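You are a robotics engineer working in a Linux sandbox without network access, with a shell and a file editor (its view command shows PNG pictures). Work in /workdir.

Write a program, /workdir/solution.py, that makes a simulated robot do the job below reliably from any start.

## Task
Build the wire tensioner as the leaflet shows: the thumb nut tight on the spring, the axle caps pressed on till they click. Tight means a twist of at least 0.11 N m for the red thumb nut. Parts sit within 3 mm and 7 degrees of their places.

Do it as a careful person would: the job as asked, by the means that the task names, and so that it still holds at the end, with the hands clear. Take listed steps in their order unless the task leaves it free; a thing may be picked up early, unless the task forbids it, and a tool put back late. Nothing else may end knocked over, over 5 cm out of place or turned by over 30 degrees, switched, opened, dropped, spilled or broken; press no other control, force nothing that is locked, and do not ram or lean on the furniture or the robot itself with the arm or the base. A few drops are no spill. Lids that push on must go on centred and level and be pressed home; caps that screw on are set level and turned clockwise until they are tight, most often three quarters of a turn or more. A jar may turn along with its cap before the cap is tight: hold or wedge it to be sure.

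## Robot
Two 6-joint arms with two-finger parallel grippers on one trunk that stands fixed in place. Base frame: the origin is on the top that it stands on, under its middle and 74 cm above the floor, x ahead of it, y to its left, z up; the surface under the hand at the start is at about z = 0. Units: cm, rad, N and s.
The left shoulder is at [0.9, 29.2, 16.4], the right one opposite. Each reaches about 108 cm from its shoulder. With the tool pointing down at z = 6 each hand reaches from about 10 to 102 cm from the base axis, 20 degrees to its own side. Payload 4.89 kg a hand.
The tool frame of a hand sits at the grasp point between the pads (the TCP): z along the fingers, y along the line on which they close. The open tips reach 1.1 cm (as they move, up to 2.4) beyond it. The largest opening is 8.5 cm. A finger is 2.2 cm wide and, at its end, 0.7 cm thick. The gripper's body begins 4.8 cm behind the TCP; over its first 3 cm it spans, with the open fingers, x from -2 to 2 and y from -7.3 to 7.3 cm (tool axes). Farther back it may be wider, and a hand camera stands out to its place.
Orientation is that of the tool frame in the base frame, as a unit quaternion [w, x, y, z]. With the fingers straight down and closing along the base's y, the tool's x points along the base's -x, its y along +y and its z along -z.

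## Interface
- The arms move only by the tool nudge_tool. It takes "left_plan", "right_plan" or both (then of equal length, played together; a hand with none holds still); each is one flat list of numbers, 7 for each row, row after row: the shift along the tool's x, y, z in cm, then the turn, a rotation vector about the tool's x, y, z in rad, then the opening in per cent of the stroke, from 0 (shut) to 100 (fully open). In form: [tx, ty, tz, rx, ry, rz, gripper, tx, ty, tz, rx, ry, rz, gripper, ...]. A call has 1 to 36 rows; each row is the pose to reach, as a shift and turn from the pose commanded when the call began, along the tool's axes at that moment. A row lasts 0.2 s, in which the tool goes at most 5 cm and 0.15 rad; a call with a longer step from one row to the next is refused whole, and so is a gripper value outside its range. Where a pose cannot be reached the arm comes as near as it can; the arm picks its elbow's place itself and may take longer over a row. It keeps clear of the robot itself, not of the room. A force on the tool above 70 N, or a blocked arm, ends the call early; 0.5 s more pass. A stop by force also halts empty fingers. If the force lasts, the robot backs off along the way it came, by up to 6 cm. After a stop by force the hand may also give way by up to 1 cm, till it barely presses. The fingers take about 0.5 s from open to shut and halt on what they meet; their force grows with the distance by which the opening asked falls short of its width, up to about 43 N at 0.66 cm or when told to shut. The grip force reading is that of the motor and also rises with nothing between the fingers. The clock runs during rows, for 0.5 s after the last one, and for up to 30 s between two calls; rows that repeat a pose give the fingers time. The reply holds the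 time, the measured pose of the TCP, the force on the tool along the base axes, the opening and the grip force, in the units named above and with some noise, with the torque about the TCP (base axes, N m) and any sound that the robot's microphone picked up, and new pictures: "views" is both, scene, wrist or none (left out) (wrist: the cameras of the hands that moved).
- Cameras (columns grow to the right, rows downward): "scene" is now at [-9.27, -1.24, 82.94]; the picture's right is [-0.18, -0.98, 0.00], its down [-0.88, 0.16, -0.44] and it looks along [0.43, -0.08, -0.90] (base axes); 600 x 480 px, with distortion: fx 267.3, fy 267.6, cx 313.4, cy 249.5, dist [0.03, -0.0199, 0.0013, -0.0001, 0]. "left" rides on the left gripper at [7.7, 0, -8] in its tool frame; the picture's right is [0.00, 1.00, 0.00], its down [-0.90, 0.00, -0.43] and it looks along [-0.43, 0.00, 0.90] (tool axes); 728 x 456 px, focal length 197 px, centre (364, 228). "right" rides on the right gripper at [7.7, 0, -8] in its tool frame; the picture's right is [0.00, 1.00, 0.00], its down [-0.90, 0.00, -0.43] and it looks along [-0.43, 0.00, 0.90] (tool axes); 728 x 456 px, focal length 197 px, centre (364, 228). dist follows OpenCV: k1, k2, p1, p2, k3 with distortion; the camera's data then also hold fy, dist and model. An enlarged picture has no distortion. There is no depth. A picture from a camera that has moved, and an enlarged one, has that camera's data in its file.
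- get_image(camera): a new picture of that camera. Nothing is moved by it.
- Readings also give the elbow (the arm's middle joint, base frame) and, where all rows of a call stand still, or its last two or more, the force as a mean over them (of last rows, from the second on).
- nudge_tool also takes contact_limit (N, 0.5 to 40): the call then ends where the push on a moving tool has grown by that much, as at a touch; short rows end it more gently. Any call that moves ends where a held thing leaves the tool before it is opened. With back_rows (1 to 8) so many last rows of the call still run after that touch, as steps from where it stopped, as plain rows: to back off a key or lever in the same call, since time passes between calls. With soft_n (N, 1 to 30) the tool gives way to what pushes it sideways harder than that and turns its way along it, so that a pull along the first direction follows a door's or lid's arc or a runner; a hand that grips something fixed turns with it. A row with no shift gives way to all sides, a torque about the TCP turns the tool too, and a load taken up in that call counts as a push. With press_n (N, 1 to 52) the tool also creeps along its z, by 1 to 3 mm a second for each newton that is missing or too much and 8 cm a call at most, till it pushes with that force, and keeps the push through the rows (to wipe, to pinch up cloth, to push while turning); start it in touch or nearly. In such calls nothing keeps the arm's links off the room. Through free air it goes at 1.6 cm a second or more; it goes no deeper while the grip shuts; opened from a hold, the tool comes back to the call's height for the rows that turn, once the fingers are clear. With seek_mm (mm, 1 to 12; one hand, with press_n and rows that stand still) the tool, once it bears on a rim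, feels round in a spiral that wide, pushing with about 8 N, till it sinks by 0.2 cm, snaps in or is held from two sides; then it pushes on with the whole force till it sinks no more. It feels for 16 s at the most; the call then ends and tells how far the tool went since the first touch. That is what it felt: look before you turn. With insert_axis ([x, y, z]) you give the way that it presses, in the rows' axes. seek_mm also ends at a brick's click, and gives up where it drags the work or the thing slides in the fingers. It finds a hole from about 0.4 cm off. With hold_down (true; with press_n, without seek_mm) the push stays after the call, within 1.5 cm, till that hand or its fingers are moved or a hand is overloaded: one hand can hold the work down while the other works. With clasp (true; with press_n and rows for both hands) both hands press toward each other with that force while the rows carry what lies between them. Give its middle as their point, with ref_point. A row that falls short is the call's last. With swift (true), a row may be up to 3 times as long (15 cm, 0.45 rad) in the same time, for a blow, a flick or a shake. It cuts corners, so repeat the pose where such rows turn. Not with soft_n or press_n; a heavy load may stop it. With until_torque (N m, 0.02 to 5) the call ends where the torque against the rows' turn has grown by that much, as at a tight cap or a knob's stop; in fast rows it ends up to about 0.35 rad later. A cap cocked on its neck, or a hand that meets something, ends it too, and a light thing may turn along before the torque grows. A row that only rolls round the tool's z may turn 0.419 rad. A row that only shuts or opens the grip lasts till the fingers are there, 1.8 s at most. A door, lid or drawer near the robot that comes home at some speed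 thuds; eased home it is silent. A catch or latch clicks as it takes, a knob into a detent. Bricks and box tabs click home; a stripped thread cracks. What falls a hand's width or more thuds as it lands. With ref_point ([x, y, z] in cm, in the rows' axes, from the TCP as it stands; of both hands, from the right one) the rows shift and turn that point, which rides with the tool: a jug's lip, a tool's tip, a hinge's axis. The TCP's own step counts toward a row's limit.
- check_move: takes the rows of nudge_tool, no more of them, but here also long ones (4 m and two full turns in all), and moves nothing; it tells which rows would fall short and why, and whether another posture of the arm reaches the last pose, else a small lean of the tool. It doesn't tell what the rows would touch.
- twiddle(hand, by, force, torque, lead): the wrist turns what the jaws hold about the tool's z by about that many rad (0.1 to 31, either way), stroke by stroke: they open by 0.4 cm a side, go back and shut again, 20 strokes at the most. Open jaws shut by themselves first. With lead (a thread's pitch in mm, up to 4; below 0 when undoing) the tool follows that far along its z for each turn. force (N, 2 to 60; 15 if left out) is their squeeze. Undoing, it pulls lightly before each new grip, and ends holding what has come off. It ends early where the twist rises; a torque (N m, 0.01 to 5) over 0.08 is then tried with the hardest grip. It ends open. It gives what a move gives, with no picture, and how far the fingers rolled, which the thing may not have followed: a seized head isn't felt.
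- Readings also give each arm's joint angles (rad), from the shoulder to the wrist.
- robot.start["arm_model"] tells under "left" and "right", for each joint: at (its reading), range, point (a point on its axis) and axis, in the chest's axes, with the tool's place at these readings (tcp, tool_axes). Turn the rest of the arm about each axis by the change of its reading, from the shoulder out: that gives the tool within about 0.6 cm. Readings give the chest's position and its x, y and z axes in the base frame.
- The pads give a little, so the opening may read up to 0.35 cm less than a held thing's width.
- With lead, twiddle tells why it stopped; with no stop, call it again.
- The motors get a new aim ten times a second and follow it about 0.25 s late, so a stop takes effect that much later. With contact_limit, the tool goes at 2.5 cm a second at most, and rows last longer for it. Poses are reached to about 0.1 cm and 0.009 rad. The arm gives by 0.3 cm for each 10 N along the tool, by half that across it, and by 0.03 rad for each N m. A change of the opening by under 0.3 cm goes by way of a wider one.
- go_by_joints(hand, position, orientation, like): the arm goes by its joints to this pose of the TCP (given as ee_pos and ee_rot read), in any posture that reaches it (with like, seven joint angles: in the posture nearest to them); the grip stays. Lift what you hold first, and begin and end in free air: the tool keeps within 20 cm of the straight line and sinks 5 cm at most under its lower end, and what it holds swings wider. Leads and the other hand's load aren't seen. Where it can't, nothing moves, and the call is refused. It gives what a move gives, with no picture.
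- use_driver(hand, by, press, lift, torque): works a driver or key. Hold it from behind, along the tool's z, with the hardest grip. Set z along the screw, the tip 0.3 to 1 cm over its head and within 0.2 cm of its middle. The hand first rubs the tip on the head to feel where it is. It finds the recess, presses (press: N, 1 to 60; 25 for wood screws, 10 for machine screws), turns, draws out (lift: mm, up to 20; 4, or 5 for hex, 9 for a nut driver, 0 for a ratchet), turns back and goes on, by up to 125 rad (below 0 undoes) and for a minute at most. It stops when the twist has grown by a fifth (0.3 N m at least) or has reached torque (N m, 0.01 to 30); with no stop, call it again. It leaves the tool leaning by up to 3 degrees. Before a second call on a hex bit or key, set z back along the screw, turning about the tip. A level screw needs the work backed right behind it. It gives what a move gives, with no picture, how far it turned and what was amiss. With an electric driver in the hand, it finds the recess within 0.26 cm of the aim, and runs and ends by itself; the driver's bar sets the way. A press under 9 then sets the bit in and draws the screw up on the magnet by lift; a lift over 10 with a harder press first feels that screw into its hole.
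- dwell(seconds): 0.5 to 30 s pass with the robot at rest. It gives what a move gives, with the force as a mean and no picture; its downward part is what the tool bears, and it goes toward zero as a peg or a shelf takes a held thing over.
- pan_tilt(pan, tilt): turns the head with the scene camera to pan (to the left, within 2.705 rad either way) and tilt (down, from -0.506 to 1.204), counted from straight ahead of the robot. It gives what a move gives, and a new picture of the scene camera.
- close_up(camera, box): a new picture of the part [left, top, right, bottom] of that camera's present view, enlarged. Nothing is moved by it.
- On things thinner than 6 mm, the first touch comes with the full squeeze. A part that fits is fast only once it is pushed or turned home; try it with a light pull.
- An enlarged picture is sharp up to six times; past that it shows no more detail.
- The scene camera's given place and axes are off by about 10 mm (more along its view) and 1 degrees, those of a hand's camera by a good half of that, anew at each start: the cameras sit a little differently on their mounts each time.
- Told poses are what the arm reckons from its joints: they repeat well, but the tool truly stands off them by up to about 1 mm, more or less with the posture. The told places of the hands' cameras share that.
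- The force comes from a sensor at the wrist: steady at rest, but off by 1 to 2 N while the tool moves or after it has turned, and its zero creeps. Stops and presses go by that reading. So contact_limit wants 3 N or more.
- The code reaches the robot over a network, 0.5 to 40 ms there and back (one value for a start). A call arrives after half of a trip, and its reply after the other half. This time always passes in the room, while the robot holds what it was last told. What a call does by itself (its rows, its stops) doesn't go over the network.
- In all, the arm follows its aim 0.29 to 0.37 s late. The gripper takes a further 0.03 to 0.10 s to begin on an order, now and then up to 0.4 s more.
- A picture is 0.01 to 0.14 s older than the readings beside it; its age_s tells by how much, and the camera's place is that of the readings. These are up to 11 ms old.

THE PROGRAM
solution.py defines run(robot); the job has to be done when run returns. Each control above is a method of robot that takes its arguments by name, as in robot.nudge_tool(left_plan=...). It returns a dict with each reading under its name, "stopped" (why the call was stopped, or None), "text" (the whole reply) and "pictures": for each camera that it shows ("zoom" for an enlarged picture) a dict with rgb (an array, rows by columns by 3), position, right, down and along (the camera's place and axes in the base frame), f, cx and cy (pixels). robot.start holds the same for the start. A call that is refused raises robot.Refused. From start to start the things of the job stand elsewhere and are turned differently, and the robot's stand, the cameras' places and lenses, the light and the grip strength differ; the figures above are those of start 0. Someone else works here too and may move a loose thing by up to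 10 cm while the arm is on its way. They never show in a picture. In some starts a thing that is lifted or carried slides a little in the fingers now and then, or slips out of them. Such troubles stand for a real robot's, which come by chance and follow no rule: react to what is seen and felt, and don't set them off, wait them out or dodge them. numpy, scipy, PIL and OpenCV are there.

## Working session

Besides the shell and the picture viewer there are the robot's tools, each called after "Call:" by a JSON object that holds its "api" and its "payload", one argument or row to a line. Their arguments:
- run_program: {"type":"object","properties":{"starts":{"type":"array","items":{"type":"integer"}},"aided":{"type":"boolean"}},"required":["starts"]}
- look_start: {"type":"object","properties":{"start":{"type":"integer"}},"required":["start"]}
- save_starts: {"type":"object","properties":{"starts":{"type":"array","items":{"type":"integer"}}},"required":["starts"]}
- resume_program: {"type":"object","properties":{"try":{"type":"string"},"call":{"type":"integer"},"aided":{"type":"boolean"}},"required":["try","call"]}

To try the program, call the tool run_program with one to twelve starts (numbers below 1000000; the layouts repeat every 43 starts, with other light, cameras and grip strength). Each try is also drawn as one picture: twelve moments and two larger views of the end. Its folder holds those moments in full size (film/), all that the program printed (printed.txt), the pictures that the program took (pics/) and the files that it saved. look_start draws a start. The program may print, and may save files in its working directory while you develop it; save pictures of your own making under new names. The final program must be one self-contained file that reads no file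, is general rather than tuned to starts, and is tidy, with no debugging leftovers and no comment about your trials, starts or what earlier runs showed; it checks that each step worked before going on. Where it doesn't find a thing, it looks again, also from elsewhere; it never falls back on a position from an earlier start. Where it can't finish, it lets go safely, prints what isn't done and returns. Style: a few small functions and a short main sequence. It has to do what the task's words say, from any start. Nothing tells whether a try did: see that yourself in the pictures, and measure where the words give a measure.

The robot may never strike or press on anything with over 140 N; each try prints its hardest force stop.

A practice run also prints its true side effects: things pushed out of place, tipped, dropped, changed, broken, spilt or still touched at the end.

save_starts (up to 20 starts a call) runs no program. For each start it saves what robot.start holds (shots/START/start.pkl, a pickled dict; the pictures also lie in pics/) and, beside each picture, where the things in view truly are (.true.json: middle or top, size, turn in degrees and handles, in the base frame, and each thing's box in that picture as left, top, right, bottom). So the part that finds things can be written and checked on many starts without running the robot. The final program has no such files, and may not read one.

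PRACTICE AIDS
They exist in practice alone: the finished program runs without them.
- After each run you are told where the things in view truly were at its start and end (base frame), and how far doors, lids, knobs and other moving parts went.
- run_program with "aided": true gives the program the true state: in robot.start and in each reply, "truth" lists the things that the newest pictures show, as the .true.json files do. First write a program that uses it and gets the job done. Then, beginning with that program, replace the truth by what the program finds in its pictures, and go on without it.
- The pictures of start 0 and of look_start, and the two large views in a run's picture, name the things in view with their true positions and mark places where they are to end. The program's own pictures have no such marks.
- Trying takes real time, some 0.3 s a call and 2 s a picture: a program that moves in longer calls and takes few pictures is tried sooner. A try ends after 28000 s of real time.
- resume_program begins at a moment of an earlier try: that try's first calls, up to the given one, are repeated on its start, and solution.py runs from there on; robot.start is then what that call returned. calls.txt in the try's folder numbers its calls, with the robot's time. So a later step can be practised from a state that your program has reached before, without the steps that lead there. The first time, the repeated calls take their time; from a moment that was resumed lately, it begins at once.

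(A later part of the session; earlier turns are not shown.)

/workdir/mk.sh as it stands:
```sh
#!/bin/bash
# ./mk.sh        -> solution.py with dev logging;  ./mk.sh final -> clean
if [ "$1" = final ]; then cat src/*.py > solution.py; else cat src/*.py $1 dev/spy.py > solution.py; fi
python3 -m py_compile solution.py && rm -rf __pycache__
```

```bash
cd /workdir; cat src/f_planning.py
```

```text
# ---------------------------------------------------------------- planning moves and grasps

TABLE = box(400, 400, -10, 0)
# Counted from the plate: the walls, and the far corners of the table, where things stand that are no part of the job.
WALLS = [box(400, 20, 0, 150, (0, 69.5)), box(400, 20, 0, 150, (0, -76)), box(20, 400, 0, 150, (54, 0))]
FAR_CORNERS = [box(20, 30, 0, 13, (38, side * 59)) for side in SIDES.values()]
SPARE_GAP, HOVER, MOST_LEAN = 1.0, 4.0, 1.1
Plan = namedtuple("Plan", "cost hold width")


class Bench:
    """The two arms, and what is known of the things on the table."""

    def __init__(self, robot):
        self.arms = [Arm(robot, name) for name in SIDES]
        self.arm = None
        self.walls, self.corners, self.furniture, self.loose, self.done = [], [], [], [], []
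        self.retrying = False
        self.last_seen = None  # where the part now wanted last was
        self.tried = Counter()  # how often each way of fetching it has been tried

    @property
    def other_arm(self):
        return self.arms[self.arm is self.arms[0]]

    @property
    def fixtures(self):
        return ([] if self.arm.plate is None else [Thing(PLATE, self.arm.plate)]) + self.furniture

    @property
    def fitted(self):
        return [Thing(step.kind, step.pose(self.arm.plate, step.seat)) for step in self.done]

    @property
    def wanted(self):
        return [kind for kind in KINDS if any(step.kind is kind for step in STEPS[len(self.done):])]

    def obstacles(self, but=None):
        things = [thing for thing in (*self.fixtures, *self.fitted, *self.loose) if thing is not but]
        berths = [LEAFLET_BERTH.moved(thing.T) for thing in things if thing.shape is LEAFLET]
        return [TABLE, *MAST, *self.walls, *self.corners, *berths, *solids_of(things)]


def gap_to(solids, balls):
    """The least gap between each set of balls and the solids."""
    points = balls[..., :3].reshape(-1, 3)
    middle, reach = (points.max(0) + points.min(0)) / 2, norm(np.ptp(points, axis=0)) / 2 + balls[..., 3].max() + 2
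    near = [solid for solid in solids if solid.distance(middle) < reach]
    return (distance(near, balls[..., :3]) - balls[..., 3]).min(-1)


def margins(arm, T, gap, solids, held=None):
    """For each limit that the arm must keep, by how much it keeps it at each tool pose."""
    posture, parked = Posture(arm.side, T), Posture(-arm.side, polar_pose(-arm.side, *PARKED)[None])
    tips = finger_balls(gap)
    if held is not None:
        tips = np.concatenate([tips, np.pad(apply(held.T, held.shape.corners), ((0, 0), (0, 1)))])
    hand, upper = in_base(T, hand_balls(gap)), posture.upper_balls()
    moving = np.concatenate([hand, posture.lower_balls()], 1)
    open_hand = in_base(T, np.concatenate([finger_balls(FULL_GAP), hand_balls(FULL_GAP)]))
    return np.array([gap_to(solids, in_base(T, tips)) - 0.1, gap_to(solids, moving) - 0.3, gap_to(solids, upper) - 1,
                     gap_to(GUARDS, np.concatenate([open_hand, moving], 1)), ball_gaps(hand, upper) - 1,
                     ball_gaps(moving, np.concatenate([parked.upper_balls(), parked.lower_balls()], 1)) - 1,
                     posture.leeway])


def room(arm, T, gap, solids, held=None):
    """How much more room the arm has at each tool pose than it needs."""
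    return margins(arm, T, gap, solids, held).min(0)


def awkwardness(arm, T, spare):
    """A cost for tool poses that lean, have little room, or are far round from the present one."""
    roll = Posture(arm.side, T).roll
    swing = np.abs(roll - Posture(arm.side, arm.tool[None]).roll)
    return tilt_of(T @ DOWN) + 0.5 * np.maximum(1 - spare, 0) + 0.05 * swing + np.maximum(np.abs(roll) - 2.4, 0)


def routes(start, goal):
    """Lists of way points from start to goal, the shortest first."""
    options = [[goal]]
    for height in (0, 9, 13.5, 19, 27, 36):
        up, over = raised(start, height), raised(goal, height)
        level = max(up[2, 3], over[2, 3])
        options += [[up, over, goal], [raised(up, level), raised(over, level), goal]]
        for x, y in grid((17, 26, 35), np.linspace(start[1, 3], goal[1, 3], 3) * 0.8):
            between = [pose([x, y, level], yaw_of(T @ DOWN) * Z) @ DOWN for T in (up, over)]
            options += [[up, *some, over, goal] for some in (between[:1], between[1:], between)]
    return sorted(options, key=lambda way: norm(np.diff(place_of(np.array([start, *way])), axis=0), axis=1).sum())


def joined(side, start, way, step):
    ends = [start, *way]
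    return np.concatenate([line(side, a, b, step) for a, b in zip(ends, way) if b is way[-1] or not np.allclose(a, b)])


def way_out(T, margins_at):
    """Way points from a pose, step by step, toward where the arm has more room."""
    way = [T]
    for _ in range(6):
        options = pose(2.5 * unit(grid(*[[-1, 0, 1]] * 3))) @ way[-1]
        way.append(options[np.exp(-margins_at(options) / 1.5).sum(0).argmin()])
    return way


def clear_routes(bench, goal):
    """The clear routes to the goal, roomy ones first, each with the length of step that suits it."""
    arm, tight = bench.arm, []
    margins_at = partial(margins, arm, gap=max(arm.opening, arm.read("finger_gap")), solids=bench.obstacles(),
                         held=arm.held)
    at_start, at_goal = np.minimum(margins_at(np.array([arm.tool, goal])), 0).T
    if at_goal.min() < -0.05:
        return
    out, back = way_out(arm.tool, margins_at), way_out(goal, margins_at)
    for way in routes(arm.tool, goal) + [out + way + back[::-1] for way in routes(out[-1], back[-1])]:
        path = joined(arm.side, arm.tool, way, 1.5)
        from_start, to_goal = (norm(place_of(path - end), axis=1) for end in (arm.tool, goal))
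        need = np.minimum(at_start[:, None] + 0.15 * from_start, 0.15 * to_goal)
        spare = margins_at(path) + 0.05
        if (spare >= np.minimum(need, 1)).all():
            yield way, 2.5 if arm.held else 4.0
        elif (spare >= np.minimum(need, 0)).all():
            tight.append((way, 2.0))
    yield from tight


def travel(bench, goal, then=()):
    """Takes the hand to the goal by a clear way, if there is one from which it can also reach the further poses."""
    arm = bench.arm
    arm.missed.append(goal)
    for way, step in itertools.islice(clear_routes(bench, goal), 3):
        if arm.can_follow([*joined(arm.side, arm.tool, way, 1.5), *then]):
            arm.follow(joined(arm.side, arm.tool, way, step))
            arm.missed.pop()
            return True
    return False


def rise(bench, height):
    """Lifts the hand straight up toward that height, as far as the arm has room."""
    arm = bench.arm
    path = np.array([arm.tool, *line(arm.side, arm.tool, raised(arm.tool, height), 1.0)])
    spare = margins(arm, path, arm.read("finger_gap"), bench.obstacles())
    free = (spare > np.minimum(spare[:, :1], 0) - 0.3).all(0)
    arm.follow(path[1:np.append(free, False).argmin()])


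def go_to_one(bench, poses, costs):
    """Takes the hand to the cheapest of the poses that it can get to."""
    arm = bench.arm
    spare = room(arm, poses, arm.opening, bench.obstacles(), arm.held)
    costs = costs + awkwardness(arm, poses, spare)
    choice = (poses[n] for n in np.argsort(costs) if spare[n] > 0.3 and not arm.has_missed(poses[n]))
    if not any(travel(bench, T) for T in itertools.islice(choice, 8)):
        raise NoWay(f"the {arm.name} arm finds no way")


def holds(kind):
    """For each width across which a part can be held: tool poses in the part's frame, and their costs."""
    across = 0.4 if kind is GUIDE else 0.8 * kind.radius
    ways = [(*kind.band, about(Z, circle(24 if kind.is_round else 2)), 0),
            (kind.height, -across, across, about(X, np.array([-1, 1]) * np.pi / 2), 3)]
    if kind is GUIDE:
        ways.append((1.1, 0.2, 1.3, about(Z, np.array([-1, 1]) * np.pi / 2), 1))
    if kind is DISC:
        ways.append((2 * kind.radius, -0.7, -0.35, about(Z, circle(24)), 3))
    for width, low, high, frames, extra in ways:
        pitch, aside, depth = grid(circle(24), np.linspace(-1.05, 1.05, 7), np.arange(-0.6, 1.1, 0.1)).T
        along = np.linspace(low - high, high - low, 21) / 2
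        inside = depth[:, None] + np.outer(np.cos(pitch), along)
        on_pad = (inside > 0.05) & (np.abs(aside[:, None] + np.outer(np.sin(pitch), along)) < FINGER_HALF_WIDTH - 0.1)
        contact = on_pad.mean(1) * (high - low)
        cost = extra + 3 * np.maximum(1 - contact / min(high - low, 1.3), 0) + np.abs(aside)
        good = (contact > 0.3) & ((inside.min(1) < 0.05) | (depth < 0.45))
        tools = DOWN @ about(Y, pitch) @ pose(np.outer(-aside, X) + np.outer(depth - tip_reach(width), Z))
        yield width, products(pose((low + high) / 2 * Z), frames, tools[good]), np.tile(cost[good], len(frames))


def placings(bench, arm, targets, hold, width, but=None, slack=0.0):
    """Those poses for a held part at which the hand has room, the best first."""
    tools = targets @ hold
    level = (tilt_of(tools @ DOWN) < MOST_LEAN) & (np.abs(tools[:, 2, 1]) < 0.4)
    if not level.any():
        return []
    targets, tools, solids = targets[level], tools[level], bench.obstacles(but)
    spare = np.min([room(arm, pose(up * Z) @ tools, gap, solids)
                    for up, gap in ((0, width), (0, width + SPARE_GAP), (7, width + SPARE_GAP))], 0)
    wide = gap_to(solids, in_base(pose(0.3 * Z) @ tools, finger_balls(width + 2 * SPARE_GAP) * [1.5, 1, 1, 1]))
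    costs = awkwardness(arm, tools, np.minimum(wide, 1)) + tilt_of(tools @ DOWN) + 20 * np.maximum(-spare, 0)
    return [targets[n] for n in np.argsort(costs) if spare[n] >= -slack]


def grasps(part, targets, solids):
    """The holds for which the fingers have room round the part, and which could set it like the targets."""
    ups = np.unique(targets[:, 2, :3].round(3), axis=0)
    for width, poses, costs in holds(part.shape):
        tools = part.T @ poses
        lean, later_lean = tilt_of(tools @ DOWN), np.arccos(np.clip(-poses[:, :3, 2] @ ups.T, -1, 1)).min(1)
        good = (np.maximum(lean, later_lean) < MOST_LEAN) & (np.abs(tools[:, 2, 1]) < 0.55)
        if good.any():
            poses, tools, costs = poses[good], tools[good], (costs + lean + 2 * later_lean)[good]
            clear = np.minimum(gap_to(solids, in_base(tools, finger_balls(width))),
                               gap_to(solids + part.solids, in_base(tools, finger_balls(width + SPARE_GAP))))
            wide = gap_to(solids, in_base(tools, finger_balls(width + 2 * SPARE_GAP) * [1.3, 1, 1, 1]))
            costs = costs + 1.5 * (wide < 0.1) + 0.5 * (clear < 0.17)
            yield from (Plan(costs[n], poses[n], width) for n in np.flatnonzero(clear > 0.11))


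def plans(bench, arm, part, targets):
    """Grasps of the part from which the arm can take it to one of the targets, roughly the best first."""
    solids, placeable = bench.obstacles(part), {}
    options = sorted(grasps(part, targets, solids), key=lambda plan: plan.cost)
    for first in range(0, len(options), 200):
        batch = options[first:first + 200]
        tools, gap = part.T @ np.array([plan.hold for plan in batch]), max(plan.width for plan in batch) + SPARE_GAP
        low, middle, high = (room(arm, pose(up * Z) @ tools, gap, solids) for up in (0.3, 2, HOVER))
        costs = [plan.cost for plan in batch] + awkwardness(arm, tools, middle)
        for n in np.argsort(costs):
            if min(low[n], high[n]) < 0 or arm.has_missed(pose(HOVER * Z) @ tools[n]):
                continue
            _, hold, width = batch[n]
            seat_in_hand = (width, *inv(hold)[:3, 2:].round(2).ravel())
            if seat_in_hand not in placeable:
                placeable[seat_in_hand] = bool(placings(bench, arm, targets, hold, width, part))
            if placeable[seat_in_hand]:
                yield Plan(costs[n], hold, width)


def free_places(bench, arm, part):
    """A few level places for a part, well clear of other things and handy for the arm."""
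    places, patch = grid(np.arange(14, 41, 2), np.arange(-30, 31, 2), [0]), grid(*[np.arange(-5, 6)] * 2, [0])
    places[:, 2] = ground(bench.fixtures, places)
    points, solids = places[:, None] + patch, bench.obstacles(part)
    uneven = ground(bench.fixtures, points.reshape(-1, 3)).reshape(len(places), -1) != places[:, 2:]
    clear = np.where(uneven | (distance(solids, points + 0.5 * Z) < 0.45), norm(patch, axis=1), 6).min(1)
    costs = 0.04 * np.abs(arm.range_to(places) - 52) + 0.02 * norm(places - part.place, axis=1) - clear
    costs += 9 * (places[:, 2] > 1) + 2 * (norm(places - part.place, axis=1) < 7)
    costs += 0.4 * np.maximum(16 - distance(solids, places + 20 * Z), 0)
    chosen = []
    for place in places[np.argsort(costs)]:
        if len(chosen) < 3 and all(norm(place - other) > 9 for other in chosen):
            chosen.append(place)
    return np.array(chosen)


def stopovers(kind):
    """Tilts at which a part may be set down on its way to upright, by cost; from the odd ones it topples."""
    if kind is DISC:
        return {2: 0, 8: 1.22, 14: np.pi}
    return {2: 0, 8: np.pi / 2, 9: 3 * np.pi / 4 - np.arctan2(kind.radius, kind.height / 2) / 2, 14: np.pi}


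def resting_poses(bench, arm, part, tilt):
    """Poses in which a part can be set down at a free place; a tilted one points where the hand has room to lean."""
    kind, attitude, sideways = part.shape, about(Y, tilt), 0 < tilt < np.pi
    headings = grid([-1, 1], [1.2, 1.57, 1.94]).prod(1) if sideways or not kind.is_round else [0]
    height = rest_height(kind, attitude) + (0.4 if tilt % (np.pi / 2) else 0.05)
    spots = products(pose(free_places(bench, arm, part) + height * Z), about(Z, headings))
    if sideways:
        leans = [spots @ about(Y, 0.75) @ DOWN @ pose(-3 * Z, roll * Z) for roll in (0, np.pi)]
        spare = np.max([room(arm, tools, kind.band[0] + SPARE_GAP, bench.obstacles(part)) for tools in leans], 0)
        spots = spots[spare >= min(spare.max(), 0.1)]
    return products(spots, attitude, kind.symmetries)
```

```bash
cd /workdir; sed -n 1,300p src/g_job.py
```

```text
# ---------------------------------------------------------------- the steps of the leaflet

class Step(namedtuple("Step", "kind at mouth seat")):
    """A part, the post that it goes on, and the heights of its foot at the post's mouth and on its seat."""

    @property
    def entered(self):
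        """With its foot below this height the part is on the post."""
        return self.mouth - {NUT: 0.42, CAP: 0.5}.get(self.kind, 0.9)

    def pose(self, plate, foot):
        return plate @ pose([*self.at, foot + self.kind.height / 2])

    def targets(self, plate):
        """The poses in which the hand may let go of the part."""
        foot = self.entered - 0.1 if self.kind in (NUT, CAP) else self.seat + 0.2
        return self.pose(plate, foot) @ self.kind.symmetries


STEPS = [Step(GUIDE, SOCKET, SOCKET_TOP, PLATE_TOP),
         Step(FELT, STUD, STUD_TOP, SEAT_TOP),
         Step(FELT, STUD, STUD_TOP, SEAT_TOP + 0.9),
         Step(DISC, STUD, STUD_TOP, SEAT_TOP + 1.8),
         Step(SPRING, STUD, STUD_TOP, SEAT_TOP + 3.0),
         Step(NUT, STUD, STUD_TOP, SEAT_TOP + 4.8),
         Step(LARGE_PULLEY, MIDDLE_AXLE, AXLE_TOP, COLLAR_TOP),
         Step(SMALL_PULLEY, CORNER_AXLE, AXLE_TOP, COLLAR_TOP),
         Step(CAP, MIDDLE_AXLE, AXLE_TOP, COLLAR_TOP + 1.3),
         Step(CAP, CORNER_AXLE, AXLE_TOP, COLLAR_TOP + 1.3)]
NUT_TORQUES = (0.18, 0.18, 0.18, 0.18, 0.15, 0.13)  # the later ones are for a grip that slips
NUT_LEAD, CAP_FORCE, PLAY = 1.0, 20, 0.3
ATTEMPTS = 7


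# ---------------------------------------------------------------- looking round

def use(bench, arm):
    """Makes that arm the working one and parks the other."""
    if bench.arm is not arm:
        if bench.arm:
            travel(bench, polar_pose(bench.arm.side, *READY))
        for each in bench.arms:
            each.park()
        bench.arm = arm
        arm.unpark()


def find_plate(arm):
    """The plate's rough pose, from high above it."""
    arm.table = table_colour(arm.view())
    views = [arm.view([25, 0, 0], 24)]
    poses = search(PLATE, pose([24, 0, 0]), views, 17, circle(36), 0.35, keep=8)
    poses = [fit(PLATE, T, views, 0.6, (2, 2, 2, 0, 0, 0.2)) for T in poses]
    return max(poses, key=lambda T: match(PLATE, T, views, 0.08)[0])


def fit_mount(arm, views):
    """Fits the plate's pose and the camera's mount together to views from several sides."""
    shifts, places = grid(*[np.linspace(-4, 4, 21)] * 2, np.linspace(-3, 3, 7)), []
    for view in views:
        T = pose(shifts[match(PLATE, arm.plate, [view], 0.3, shifts).argmax()]) @ arm.plate
        places.append(place_of(fit(PLATE, T, [view], 0.8, (1, 1, 1, 0, 0, 0.05))))
    equations = np.vstack([np.hstack([np.eye(3, 2), -view.told[:3, :3]]) for view in views])
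    x, y, *offset = np.linalg.lstsq(equations, np.ravel(places), rcond=None)[0]

    def model(numbers):
        plate = pose([x + numbers[0], y + numbers[1], 0], (yaw_of(arm.plate) + numbers[2]) * Z)
        return plate, pose(offset + numbers[3:6], numbers[6:])

    spread = [1, 1, 0.1, 1, 1, 1, 0.02, 0.02, 0.02]
    arm.plate, arm.mount = refine(PLATE, views, model, spread, np.geomspace(1.2, 0.05, 14))


def tip_error(arm):
    """How far along the tool's x the camera shows the finger tips off their place."""
    arm.grip(2.0)
    view, errors = arm.view(apply(arm.tool, 2 * Z), 3), np.linspace(-0.3, 0.3, 31)
    edge = grid([TIP_EDGE], [-1.5, -1.4, -1.3, -1.2, 1.2, 1.3, 1.4, 1.5], [tip_reach(2.0)])
    pixels = view.project(apply(view.tool, edge + errors[:, None, None] * X))
    arm.grip(FULL_GAP)
    return errors[view.slope(pixels, Y[:2], 1.0).mean(1).argmax()]


def calibrate(bench, rough):
    """Finds the plate's pose and the camera's mount from six sides; tells whether they fit."""
    arm, middle, views = bench.arm, place_of(rough) * [1, 1, 0] + 1.5 * Z, []
    arm.plate, arm.mount = pose(middle * [1, 1, 0], yaw_of(rough) * Z), np.eye(4)
    bench.walls, bench.corners = ([solid.moved(pose(middle * [1, 1, 0])) for solid in solids]
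                                  for solids in (WALLS, FAR_CORNERS))
    for yaw, pitch, back in ((1.5, 0, 2), (0, 0.45, -2), (0, 0, 2), (0, -0.3, 3), (-1.6, 0, 2), (-3, 0, 2)):
        if travel(bench, pose(middle, arm.side * yaw * Z) @ DOWN @ about(Y, pitch) @ pose([-back, 0, -12.5])):
            views.append(arm.view(middle, 9.5))
    if len(views) < 4:
        return False
    fit_mount(arm, views)
    arm.near_error = tip_error(arm)
    return min(match(PLATE, arm.plate, [view], 0.03)[0] for view in views) > 0.3


def find_furniture(bench):
    """Finds the boards and the leaflet round the plate."""
    arm = bench.arm
    go_to_one(bench, products(pose(grid([27, 31], [-6, 0, 6], [32, 36])), DOWN), 0)
    views = [arm.view()]
    found = [find_fixture(shape, arm.plate @ pose(place), views, 12)
             for shape, place in ((BRAKE_BOARD, -21.5 * X), (PULLEY_BOARD, 21.5 * X), (LEAFLET, 25 * Y))]
    bench.furniture = [thing for thing in found if thing.score > 0.25 or thing.shape is LEAFLET]


def track_plate(bench):
    """Finds the plate anew from where the hand is, since it may have been shifted."""
    arm, others = bench.arm, solids_of(bench.fitted + bench.arm.load)
    views = [arm.view(place_of(arm.plate) + 2 * Z, 9)]
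    T = fit(PLATE, arm.plate, views, 0.4, (0.3, 0.3, 0, 0, 0, 0.03), others=others)
    lost = match(PLATE, T, views, 0.04, others=others)[0] < 0.25
    if lost:
        arm.straight(raised(arm.tool, 26))
        T = find_fixture(PLATE, arm.plate, [arm.view(place_of(arm.plate), 20)], 12).T
    if lost or norm(place_of(T - arm.plate)) > 0.3:
        bench.other_arm.plate = T
    arm.plate = T
    if lost:
        raise Trouble("the plate is not where it was")


def renew(bench, looks, half):
    """Renews what is known of the parts round places, from pairs of a place and a view of it."""
    views = [view for _, view in looks]
    bench.furniture = [thing if thing.shape is LEAFLET else
                       Thing(thing.shape, fit(thing.shape, thing.T, views, 0.3, (0.2, 0.2, 0, 0, 0, 0.02)))
                       for thing in bench.furniture]
    charts = [Chart(view, place, half, bench.fixtures, bench.fitted, bench.corners) for place, view in looks]
    unseen = [thing for thing in bench.loose
              if not any((np.abs(thing.place - place)[:2] < np.subtract(half, 3)).all() for place, _ in looks)]
    found = find_parts(charts, bench.wanted, bench.fixtures)
    bench.loose = distinct([right_way_up(thing, views, bench.loose) for thing in found] + unseen)


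def survey(bench, side, shift=0.0):
    """Looks over the left or the right half of the table."""
    looks = []
    for x, station in ((44, 40), (23, 26), (2, 15)):
        offsets = grid([0, 5, 10], side * np.array([0, -7, -14, -21]), [0, 5])
        poses = pose(offsets + [station, side * (24 + shift), 30]) @ about(Z, shift / 20) @ DOWN
        go_to_one(bench, poses, norm(offsets, axis=1))
        looks += [(place, bench.arm.view(place, 13)) for place in grid([x], side * np.array([13.5, 40.5]), [0])]
    renew(bench, looks, (13, 17))


def look_at(bench, place, heights, radius, apart_from=()):
    """A view of a place from above, with the camera well away from where it was for the other views."""
    arm = bench.arm
    leans = pose(turn=grid([0, -0.5, 0.5], [0, 0.3, -0.3, 0.6, 0.9], [0]))
    poses = products(pose(place), about(Z, circle(16)), DOWN, leans, pose(grid([-2], [0], np.negative(heights))))
    eyes = place_of(poses @ CAMERA)
    costs = 0.1 * norm(place_of(poses) - place, axis=1)
    costs += 5 * hidden(eyes, place + Z, solids_of(bench.fixtures + bench.fitted) + MAST + BASES)
    for view in apart_from:
        costs += 0.5 * np.maximum(11 - norm((eyes - place_of(view.camera))[:, :2], axis=1), 0)
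    arm.opening = FULL_GAP
    go_to_one(bench, poses, costs)
    return arm.view(place, radius)


def look_closely(bench, place):
    """Renews what is known of the parts round a place from two near views, and returns these."""
    try:
        views = [look_at(bench, place, [7, 10, 14], 7.5)]
    except NoWay:
        use(bench, bench.other_arm)
        views = [look_at(bench, place, [7, 10, 14, 20], 7.5)]
    views.append(look_at(bench, place, [7, 10, 14, 20], 7.5, views))
    renew(bench, [(place, view) for view in views], (8, 8))
    return views


def use_handy_arm(bench, place):
    """Changes arms if the place is too near to the working arm's base or too far from it."""
    mine, other = (abs(arm.range_to(place) - 55) for arm in (bench.arm, bench.other_arm))
    if mine > max(28, other):
        use(bench, bench.other_arm)


def look_round(bench, place):
    renew(bench, [(place, look_at(bench, place, [20, 25], 16))], (17, 17))


def searches(bench):
    """Looks to take: round where the wanted part last was, over the table from ever new places, at doubtful finds."""
    if bench.last_seen is not None:
        yield partial(look_round, bench, bench.last_seen)
    for shift in (-6, 6, 0, -12):
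        for side in (-bench.arm.side, bench.arm.side):
            yield partial(survey, bench, side, shift)
        for doubtful in [thing for thing in bench.loose if thing.score < SURE][:3]:
            use_handy_arm(bench, doubtful.place)
            yield partial(look_closely, bench, doubtful.place)
        use(bench, bench.other_arm)
        yield partial(find_furniture, bench)


def confirm(bench, kind, place):
    """The part of that kind as two near views of the place show it, and the views; None if they show none."""
    if not bench.tried:
        use_handy_arm(bench, place)
    with suppress(NoWay):
        views = look_closely(bench, place)
        for part in bench.loose:
            if part.shape is kind and norm(part.place - place) < 4 and part.score > 0.22:
                bench.loose = [thing for thing in bench.loose
                               if thing.shape is not kind or thing.score >= min(part.score, SURE)]
                return part, views
    return None


def inspect(bench, kind):
    """A part of that kind as seen closely from two sides, and the views."""
    misled, looks = [], searches(bench)
    while True:
        guesses = [thing for thing in bench.loose
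                   if thing.shape is kind and all(norm(thing.place - place) > 1.5 for place in misled)]
        if guesses:
            bench.last_seen = best_first(guesses)[0].place
            if found := confirm(bench, kind, bench.last_seen):
                return found
            misled.append(bench.last_seen)
        elif look := next(looks, None):
            with suppress(NoWay):
                look()
        else:
            raise Trouble(f"no {kind.name} is to be seen")


def foot_height(bench, step):
    """The height at which a view from where the hand is clearly shows the step's part on its post, or None."""
    arm, kind = bench.arm, step.kind
    track_plate(bench)
    T, blocks = step.pose(arm.plate, step.seat), solids_of([*bench.fixtures, *bench.fitted])
    views = [arm.view(place_of(T) + Z, 4)]
    lifts = np.arange(-0.2, step.mouth - step.seat + 0.2, 0.05)
    scores = match(kind, T, views, 0.06, np.outer(lifts, Z), blocks)
    return step.seat + lifts[scores.argmax()] if scores.max() > SURE else None


# ---------------------------------------------------------------- handling the parts

def check_held(arm):
    if abs(arm.read("finger_gap") - arm.span) > 0.4:
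        raise Trouble(f"the {arm.held.shape.name} is not held as it should be")


def held_view(arm):
    view = arm.view(arm.load[0].place, 3.6)
    view.told = pose(-arm.near_error * view.tool[:3, 0]) @ view.told
    return view


def fit_held(arm):
    """Finds where the part that has just been gripped stands between the fingers."""
    kind, before, views = arm.held.shape, arm.load[0].T, [arm.glimpse]
    level = arm.tool @ about(Y, np.arctan2(arm.tool[2, 0], arm.tool[2, 2]))
    shifts = np.outer(np.linspace(-1.2, 1.2, 25), level[:3, 0])
    shift = shifts[np.argmax(match(kind, before, views, 0.1, shifts) - 0.1 * norm(shifts, axis=1))]
    poses = [fit(kind, T, views, 0.3, (0.3, 0.03, 0.02, 0, 0.05, 0), level) for T in (before, pose(shift) @ before)]
    scores = np.multiply([match(kind, T, views, 0.04)[0] for T in poses], [1.1, 1])
    arm.held = Thing(kind, inv(arm.tool) @ poses[scores.argmax()])


def edge_pattern(view, points):
    """The strengths of a view's edges in four directions at points of the tool frame, as a unit vector."""
    points = apply(view.tool, points)
    pixels, blur = view.project(points), 0.05 * view.scale(points.reshape(-1, 3).mean(0))
    strengths = [view.slope(pixels, normal, blur) for normal in about(Z, circle(8)[:4])[:, :2, 0]]
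    return unit(np.concatenate([each - each.mean(-1, keepdims=True) for each in strengths], -1))


def track_held(arm):
    """Finds how far the part has slid along the fingers since it was last seen, and returns that."""
    check_held(arm)
    before, arm.glimpse = arm.glimpse, held_view(arm)
    points, slides = apply(arm.held.T, arm.held.shape.skin), np.linspace(-1.2, 1.2, 49)
    points = points[before.shows(apply(before.tool, points), [solid.moved(before.tool) for solid in arm.held.solids])]
    if not len(points):
        return 0
    likeness = edge_pattern(arm.glimpse, points + slides[:, None, None] * Z) @ edge_pattern(before, points)
    slide = slides[np.argmax(likeness - 0.1 * np.abs(slides))]
    arm.held = Thing(arm.held.shape, pose(slide * Z) @ arm.held.T)
    return abs(slide)


def close_on(arm, kind, T, width):
    """Shuts the fingers on a part at that pose."""
    arm.grip(0)
    if abs(arm.read("finger_gap") - width) > 0.4:
        arm.grip(width + SPARE_GAP)
        raise Trouble(f"the fingers did not shut on the {kind.name} as they should")
    between = inv(arm.tool) @ T
    arm.held, arm.span = Thing(kind, pose(-between[1, 3] * Y) @ between), width
```

```bash
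cd /workdir; sed -n 300,580p src/g_job.py; cat dev/spy.py
```

```text
    arm.held, arm.span = Thing(kind, pose(-between[1, 3] * Y) @ between), width
    arm.glimpse = held_view(arm)


def pick_up(bench, part, views, targets):
    """Takes the part in a grasp that suits the targets."""
    arm, kind = bench.arm, part.shape
    for plan in itertools.islice(plans(bench, arm, part, targets), 10):
        arm.opening = plan.width + SPARE_GAP
        if travel(bench, pose(HOVER * Z) @ part.T @ plan.hold, then=[part.T @ plan.hold]):
            break
    else:
        raise NoWay(f"there is no way to the {kind.name}")
    blocks, view = solids_of(bench.fixtures), arm.view(part.place, 3.2)
    T = fit(kind, part.T, [*views, view], 0.15, (0.1, 0.1, 0.02, 0.01, 0.01, 0.02), others=blocks)
    if match(kind, T, [view], 0.05, others=blocks)[0] < 0.5 * match(kind, T, views, 0.05, others=blocks)[0]:
        raise Trouble(f"the {kind.name} has been moved")
    arm.straight(pose(2.5 * Z) @ T @ plan.hold)
    if arm.feel_to(T @ plan.hold) > 0.3:
        arm.missed.append(view.tool)
        raise Trouble(f"the fingers met something beside the {kind.name}")
    if arm.reply["stopped"]:
        arm.straight(pose(0.15 * Z) @ arm.tool)
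    close_on(arm, kind, T, plan.width)
    bench.loose.remove(part)
    fit_held(arm)
    arm.straight(pose(HOVER * Z) @ arm.tool, 1.0)
    check_held(arm)


def carry_over(bench, targets, above):
    """Carries the held part to so far above the best of the targets, and returns that target."""
    arm = bench.arm
    for _ in range(3):
        hold = inv(arm.held.T)
        for target in placings(bench, arm, targets, hold, arm.span, slack=0.25)[:8]:
            if travel(bench, pose(above * Z) @ target @ hold, then=[target @ hold]):
                break
        else:
            break
        if track_held(arm) < 0.35:
            return target
    raise NoWay(f"there is no way to carry the {arm.held.shape.name}")


def let_go(arm, height):
    """Opens the fingers and lifts their tips to that height."""
    arm.grip(max(arm.read("finger_gap"), 1.0) + SPARE_GAP)
    arm.held = None
    arm.straight(raised(arm.tool, height + tip_reach(arm.opening)), 1.5)


def set_down(bench, targets):
    """Sets the held part down at one of the targets."""
    arm = bench.arm
    target = carry_over(bench, targets, 3)
    arm.feel_to(pose(-0.8 * Z) @ target @ inv(arm.held.T), 3)
    arm.straight(pose(0.1 * Z) @ arm.tool)
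    bench.loose += arm.load
    bench.last_seen = place_of(target)
    let_go(arm, target[2, 3] + 5)


def best_way(bench, part, step):
    """The best way to take the part: its name, the arm, and poses to set the part down in first, if it must be."""
    best, stages = (np.inf, None, None, None), {0: None, **stopovers(part.shape)}
    for (extra, tilt), arm in itertools.product(stages.items(), (bench.arm, bench.other_arm)):
        way = arm.name, extra
        extra += 0.6 * (arm is not bench.arm) + 0.5 * bench.tried[way] ** 2
        if extra < best[0]:
            stage = None if tilt is None else resting_poses(bench, arm, part, tilt)
            plan = next(plans(bench, arm, part, step.targets(arm.plate) if stage is None else stage), None)
            if plan and extra + plan.cost < best[0]:
                best = extra + plan.cost, way, arm, stage
    if best[1] is None:
        raise NoWay(f"there is no way to take the {part.shape.name}")
    return best[1:]


def fetch(bench, step):
    """Picks up the step's part in a grasp in which it can be put on, setting it down in between if need be."""
    for _ in range(7):
        part, views = inspect(bench, step.kind)
        way, arm, stage = best_way(bench, part, step)
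        bench.tried[way] += 1 if arm is bench.arm else 0.5
        if arm is not bench.arm:
            use(bench, arm)
        elif stage is None:
            return pick_up(bench, part, views, step.targets(arm.plate))
        else:
            pick_up(bench, part, views, stage)
            set_down(bench, stage)
    raise Trouble(f"the {step.kind.name} does not come into a fit grasp")


def foot_of(arm):
    return arm.load[0].place[2] - arm.held.shape.height / 2


def push_home(arm, step):
    """Pushes the held part down its post, a cap till it clicks, and lets go of it."""
    if step.kind is CAP:
        arm.press(CAP_FORCE)
    elif step.kind is not NUT and foot_of(arm) > step.seat + 0.2:
        arm.press(14)
    let_go(arm, step.mouth + 2.5)


def put_on(bench, step):
    """Lowers the held part on to its post, feeling for the hole if it does not slide on at once."""
    arm, kind = bench.arm, step.kind
    for _ in range(3):
        targets = step.targets(arm.plate)
        start = step.pose(arm.plate, step.mouth + 1.2)
        spin = inv(targets[0]) @ carry_over(bench, targets, start[2, 3] - targets[0, 2, 3])
        track_plate(bench)
        arm.straight(step.pose(arm.plate, step.mouth + 0.4) @ spin @ inv(arm.held.T))
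        check_held(arm)
        arm.feel_to(step.pose(arm.plate, step.seat - 0.4) @ spin @ inv(arm.held.T))
        for options in ({}, {"seek_mm": 5}):
            check_held(arm)
            if foot_of(arm) > step.entered:
                arm.press(8, **options)
        check_held(arm)
        sunk = foot_of(arm) < step.entered or "it sank" in (arm.reply["stopped"] or "")
        if sunk and norm((arm.load[0].place - place_of(step.pose(arm.plate, 0)))[:2]) < 0.9:
            return
        arm.straight(pose((step.mouth + 1.4 - foot_of(arm)) * Z) @ arm.tool)
    raise Trouble(f"the {kind.name} does not go on")


def over_post(bench, step):
    """Brings the open hand upright over the step's post; returns the height of the part there, or None."""
    arm, kind = bench.arm, step.kind
    arm.opening = gap = kind.band[0] + SPARE_GAP
    spins = about(Z, circle(16 if kind.is_round else 2))
    lowest, poses = (products(arm.plate @ pose([*step.at, tips + tip_reach(gap)]), spins, DOWN)
                     for tips in (step.seat + kind.height - 0.6, step.mouth + 3))
    swings = about(Z, np.array([-1.6, 0, 1.6] if kind is NUT else [0]))
    cramped = np.any([room(arm, lowest @ swing, gap, bench.obstacles()) < 0 for swing in swings], 0)
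    go_to_one(bench, poses, 3.0 * cramped)
    return foot_height(bench, step)


def reach_round(arm, step, foot):
    """Lowers the open fingers round the step's part where it is on its post; returns the part's pose."""
    kind = step.kind
    T = step.pose(arm.plate, foot)
    tips = max(kind.height / 2 + kind.band[1] + 0.25, kind.height - 1.0)
    place = apply(arm.plate, [*step.at, foot + tips + tip_reach(kind.band[0])])
    if arm.feel_to(pose(place, yaw_of(arm.tool @ DOWN) * Z) @ DOWN) > 0.4:
        raise Trouble(f"the fingers do not get round the {kind.name}")
    return T


def grip_on_post(bench, step):
    """Shuts the fingers on the step's part where it is on its post; tells whether it is there."""
    arm, foot = bench.arm, over_post(bench, step) or step.seat
    try:
        close_on(arm, step.kind, reach_round(arm, step, foot), step.kind.band[0])
    except Trouble:
        let_go(arm, step.mouth + 2.5)
    return arm.held is not None


def tighten(bench, step):
    """Turns the nut down the stud until it is tight; one that only spins is lifted off, to be turned over."""
    arm, foot = bench.arm, over_post(bench, step)
    for torque in NUT_TORQUES:
        if foot is None:
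            break
        reach_round(arm, step, foot)
        stopped = arm.call("twiddle", hand=arm.name, by=25, force=15, torque=torque, lead=NUT_LEAD)
        foot = foot_height(bench, step)
        if stopped and "torque" in stopped and foot and foot < step.seat + PLAY:
            return let_go(arm, step.mouth + 2.5)
    if foot and foot < step.seat + PLAY:
        close_on(arm, NUT, reach_round(arm, step, foot) @ INVERTED, NUT.band[0])
        if arm.feel_to(pose(2 * Z) @ arm.tool) > 0.5:
            let_go(arm, step.mouth + 2.5)
    raise Trouble("the thumb nut is not tight on the spring")


def make_fast(bench, step):
    """Sees to it, by touch if in doubt, that the part is down on its seat, and a cap clicked on."""
    for pushes in range(3):
        foot = foot_height(bench, step)
        seated = foot < step.seat + PLAY * (1 + pushes) if foot else pushes > 0
        if seated and (step.kind is not CAP or pushes == 2 or bench.arm.clicked):
            return
        if not grip_on_post(bench, step):
            break
        push_home(bench.arm, step)
    raise Trouble(f"the {step.kind.name} does not sit in its place")


def build(bench, step):
    """Fetches the step's part, unless an earlier attempt has left it on its post, puts it on and makes it fast."""
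    if not (bench.retrying and grip_on_post(bench, step)):
        fetch(bench, step)
        put_on(bench, step)
    bench.last_seen = apply(bench.arm.plate, [*step.at, 0])
    push_home(bench.arm, step)
    (tighten if step.kind is NUT else make_fast)(bench, step)
    bench.done.append(step)
    bench.loose = [thing for thing in bench.loose if thing.shape in bench.wanted or thing.score > SURE]
    bench.tried, bench.last_seen = Counter(), None
    for arm in bench.arms:
        arm.missed, arm.clicked = [], False


def put_aside(bench):
    """Sets the held part down at a free place, or failing that where it is."""
    arm = bench.arm
    arm.span = arm.read("finger_gap")
    with suppress(Trouble):
        rise(bench, 14)
        for tilt in (0, np.pi, np.pi / 2):
            targets = resting_poses(bench, arm, arm.load[0], tilt)
            if placings(bench, arm, targets, inv(arm.held.T), arm.span):
                return set_down(bench, targets)
    if arm.held and arm.read("finger_gap") > 0.3:
        arm.feel_to(pose(-arm.tool[2, 3] * Z) @ arm.tool, 4)


def recover(bench):
    """Frees the hand and lifts it."""
    arm = bench.arm
    if arm.held and arm.read("finger_gap") > 0.3:
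        with suppress(Trouble):
            put_aside(bench)
    if arm.held:
        bench.last_seen = arm.load[0].place * [1, 1, 0]
    let_go(arm, 0)
    rise(bench, 13)


def get_bearings(bench, arm):
    """Has the arm find the plate, measure its camera by it, and survey the half of the table across from it."""
    use(bench, arm)
    for place in ([27, 0, 32], [33, 8, 34], [22, -8, 34]):
        arm.straight(raised(arm.tool, 30))
        arm.straight(pose(place) @ DOWN)
        if calibrate(bench, find_plate(arm)):
            find_furniture(bench)
            return survey(bench, -arm.side)
    raise Trouble("the plate is not to be found")


def persist(bench, job, argument):
    """Tries a job several times, freeing the hand after each setback; tells whether it got done."""
    for attempt in range(ATTEMPTS):
        bench.retrying = attempt > 0
        try:
            job(bench, argument)
            return True
        except Trouble as trouble:
            print("setback:", trouble)
        with suppress(Trouble):
            if bench.arm:
                recover(bench)
    return False


def run(robot):
    bench = Bench(robot)
    if all(persist(bench, get_bearings, arm) for arm in bench.arms):
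        all(persist(bench, build, step) for step in STEPS)
        with suppress(Trouble):
            travel(bench, polar_pose(bench.arm.side, *READY))
    left = [step.kind.name for step in STEPS[len(bench.done):]]
    print("not done: " + ", ".join(left) if left else "the wire tensioner is built")

import pickle,time,traceback,functools
LOG=[]; EV=[]; TRUTH=[]; LOGF=open('log.txt','w'); ST=dict(n=0,t=0,stack=[],bench=None,t0=time.time())
np.set_printoptions(precision=2,suppress=True,linewidth=200)
KN={'felt pad':FELT,'brake spring':SPRING,'red thumb nut':NUT,'large wire pulley':LARGE_PULLEY,'small wire pulley':SMALL_PULLEY,'pressure disc':DISC,'axle cap':CAP,'wire guide':GUIDE}
def say(*a): print('%3d %4d'%(ST['n'],ST['t']),*a,file=LOGF,flush=True)
def fx(b): return dict(plate=b.arm.plate,furn=[([BRAKE_BOARD,PULLEY_BOARD,LEAFLET].index(t.shape),t.T) for t in b.furniture],done=len(b.done),loose=[(KINDS.index(t.shape),t.T,t.score) for t in b.loose])
_View=View
class View(_View):
    def __init__(s,pic,arm):
        _View.__init__(s,pic,arm); b=ST['bench']
        s.pic=dict(pic,rgb=cv2.imencode('.png',pic['rgb'],[cv2.IMWRITE_PNG_COMPRESSION,1])[1],hand=arm.name,gap=arm.read('finger_gap'),mount=arm.mount.copy(),table=arm.table,n=len(LOG),call=ST['n'],tag='/'.join(ST['stack']),truth=ST.get('truth'),
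            held=arm.held and (KINDS.index(arm.held.shape),arm.held.T),bench=b and b.arm and fx(b)); LOG.append(s.pic); ST['view']=s
class Spy:
    def __init__(s,robot): s.robot=robot
    def __getattr__(s,n):
        if n in('start','Refused'): return getattr(s.robot,n)
        def f(**k):
            ST['n']+=1; r=getattr(s.robot,n)(**k); ST['t']=r.get('t',ST['t'])
            if r.get('truth') and r.get('pictures'): ST['truth']=r['truth']
            L=[l for l in r['text'].split('\n') if l.startswith('heard') or 'since the first' in l or (n=='twiddle' and 'rad' in l)]
            if n=='check_move' and 'every row' not in r['text']: say('   check:',r['text'][:230].replace('\n',' '))
            elif r.get('stopped') or L:
                m=(r.get('stopped') or '').split('; the commanded')[0].replace('the force on the tool changed by as much as was asked','touch').replace('stopped in ','')
                h=[x for x in SIDES if x+'_plan' in k or k.get('hand')==x]
                say('   ',n[:7],[x for x in k if not x.endswith('_plan') and x!='insert_axis'],m[:110],*L,r[h[0]+'_ee_pos'] if h else '')
            return r
        return f
def terr(f,truth):
    c=[t for t in truth or [] if KN.get(t['name']) is f.shape and norm(f.place-t['centre'])<2.5]
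    if not truth: return ''
    if not c: return 'FALSE'
    t=min(c,key=lambda t:norm(f.place-t['centre'])); return 'err %s true tilt %d'%(f.place-t['centre'],t['tilt'])
def show(f,truth=None): return '%s %.2f %s tilt %d %s'%(f.shape.name,f.score,f.place.round(1),np.degrees(tilt_of(f.T)),terr(f,truth))
def traced(name,after=None,before=None):
    g=globals()[name]
    @functools.wraps(g)
    def f(*a,**k):
        ST['stack'].append(name); x=before and before(*a,**k)
        try: r=g(*a,**k)
        except Trouble as e:
            if not hasattr(e,'told'): e.told=1; say('!! TROUBLE in','/'.join(ST['stack']),':',e)
            raise
        finally: ST['stack'].pop()
        if after: after(r,x,*a,**k)
        return r
    globals()[name]=f
def _renew(r,x,b,looks,half):
    truth=[t for _,v in looks for t in v.pic['truth'] or []]; EV.append(dict(views=[v.pic['n'] for _,v in looks],places=[p for p,_ in looks],half=half,bench=x[1],stack=list(ST['stack'])))
    say('  renew #%d'%(len(EV)-1),ST['stack'][-1],'%.1fs'%(time.time()-x[2]),' | '.join(show(f,truth) for f in b.loose if not any(f is o for o in x[0])))
traced('renew',_renew,lambda b,*a:(list(b.loose),fx(b),time.time()))
traced('calibrate',lambda r,x,b,rough:say('calibrate',b.arm.name,r,place_of(rough),place_of(b.arm.plate),'%.3f'%yaw_of(b.arm.plate),place_of(b.arm.mount),'tip %.2f'%b.arm.near_error))
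traced('find_furniture',lambda r,x,b:say('furniture',[(t.place[:2].round(1).tolist(),round(np.degrees(yaw_of(t.T))),round(float(t.score),2)) for t in b.furniture]))
traced('use',lambda r,x,b,a:x is a or say('use',a.name),lambda b,a:b.arm)
traced('build',None,lambda b,s:say('=====',s.kind.name,'real %d'%(time.time()-ST['t0'])))
traced('travel',lambda r,x,b,goal,**k:r or say('   no route to',place_of(goal).round(0)))
def _pick(r,x,b,part,*a):
    h=b.arm.held; say('  pick',h and (h.place,'pitch %d'%np.degrees(tilt_of(h.T@DOWN)),'lean %d'%np.degrees(tilt_of(b.arm.tool@DOWN)),'gap',b.arm.read('finger_gap'),b.arm.read('grip_force')))
traced('pick_up',_pick)
def _held(r,x,a):
    tr=[t for t in ST.get('truth') or [] if KN.get(t['name']) is a.held.shape and norm(a.load[0].place-t['centre'])<2.5]
    say('  held %.2f'%norm(a.held.place-x.place),a.held.place-x.place,turn_of(a.held.T@inv(x.T)),'%.2f'%_match(a.held.shape,a.load[0].T,[a.glimpse],0.04)[0],'pic',len(LOG)-1,'err %s'%(a.held.place-apply(inv(a.tool),tr[0]['centre'])) if tr else '')
for _n in('fit_held','track_held'): traced(_n,_held,lambda a:a.held)
def _track(r,x,b):
    v=ST['view']; say('  plate',place_of(b.arm.plate-x)[:2],'%.3f'%(yaw_of(b.arm.plate)-yaw_of(x)),'%.2f'%match(PLATE,b.arm.plate,[v],0.04,others=solids_of(b.fitted+b.arm.load))[0],'pic',len(LOG)-1)
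traced('track_plate',_track,lambda b:b.arm.plate)
traced('best_way',lambda r,x,*a:say('  way',r[0],'%.1fs'%(time.time()-x)),lambda *a:time.time())
_match=match
def match(*a,**k):
    r=_match(*a,**k); ST['score']=r.max(); return r
traced('foot_height',lambda r,x,b,s:say('  foot',r and round(r-s.seat,2),'%.2f'%ST['score'],'pic',len(LOG)-1))
for _n in "find_plate survey inspect put_on tighten recover set_down carry_over over_post make_fast fetch grip_on_post put_aside".split():
    if _n in globals(): traced(_n)
def _home(a,s):
    d=apply(inv(a.tool),apply(a.plate,[*s.at,a.load[0].place[2]]))-a.held.place; say('  in',s.kind.name,'foot %.2f'%(foot_of(a)-s.seat),'post-part',d)
traced('push_home',None,_home)
_Bench=Bench
class Bench(_Bench):
    def __init__(s,r): _Bench.__init__(s,r); ST['bench']=s
_run=globals().get('devrun',run)
def run(robot):
    try: _run(Spy(robot))
    except Exception: say(traceback.format_exc()); print('CRASH',traceback.format_exc()[-300:])
    finally:
        b=ST['bench']; say('END done',b and len(b.done),'real %d'%(time.time()-ST['t0']),'pics',len(LOG)); pickle.dump((LOG,EV),open('log.pkl','wb'))
```

```bash
cd /workdir; ./mk.sh; cd dev; time timeout 550 python3 mock.py 0 14 hard 2>&1 | tail -40
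```

```text
0 ok felt pad [48.9 47.5  0.4] t0 az0 pl[27.  9.] 3s >l p0/l0
1 ok axle cap [48.2 40.9  0.8] t0 az0 pl[27.  4.] 3s >l p0/l0
2 ok pressure disc [ 39.1 -15.5   0.6] t0 az0 pl[27. -1.] 3s p0/l0
3 ok spring [ 5.1 31.9  0.9] t0 az0 pl[27. -6.] 63s >r >l p59/l59
4 ok pressure disc [ 45.9 -11.8   0.6] t0 az0 pl[27. 14.] 3s p0/l0
5 ok felt pad [44.5 41.5  0.4] t0 az0 pl[27. 14.] 10s >l nr p15/l15
6 ok large pulley [41.4 26.8  0.6] t0 az0 pl[27.  4.] 3s p0/l0
7 ok axle cap [39.9 18.8  0.8] t0 az0 pl[27.  9.] 3s p0/l0
8 ok axle cap [33.2 -4.8  0.7] t89 az-32 pl[27. -1.] 11s stage8 p90/l15 p59/l29
9 ok small pulley [48.3 36.8  0.6] t0 az0 pl[27. 14.] 13s p30/l30
10 ok felt pad [ 35.  -13.6   1. ] t19 az1 pl[27. 14.] 2s p0/l19
11 ok axle cap [ 38.2 -29.6   0.8] t0 az0 pl[17. -6.] 9s p15/l15
12 ok small pulley [ 28.8 -32.6   1.1] t22 az-88 pl[27. -1.] 2s p15/l11
13 ok axle cap [41.   6.7  0.8] t0 az0 pl[27. 14.] 3s p0/l0
real	2m13.435s
user	2m11.181s
sys	0m1.408s
```

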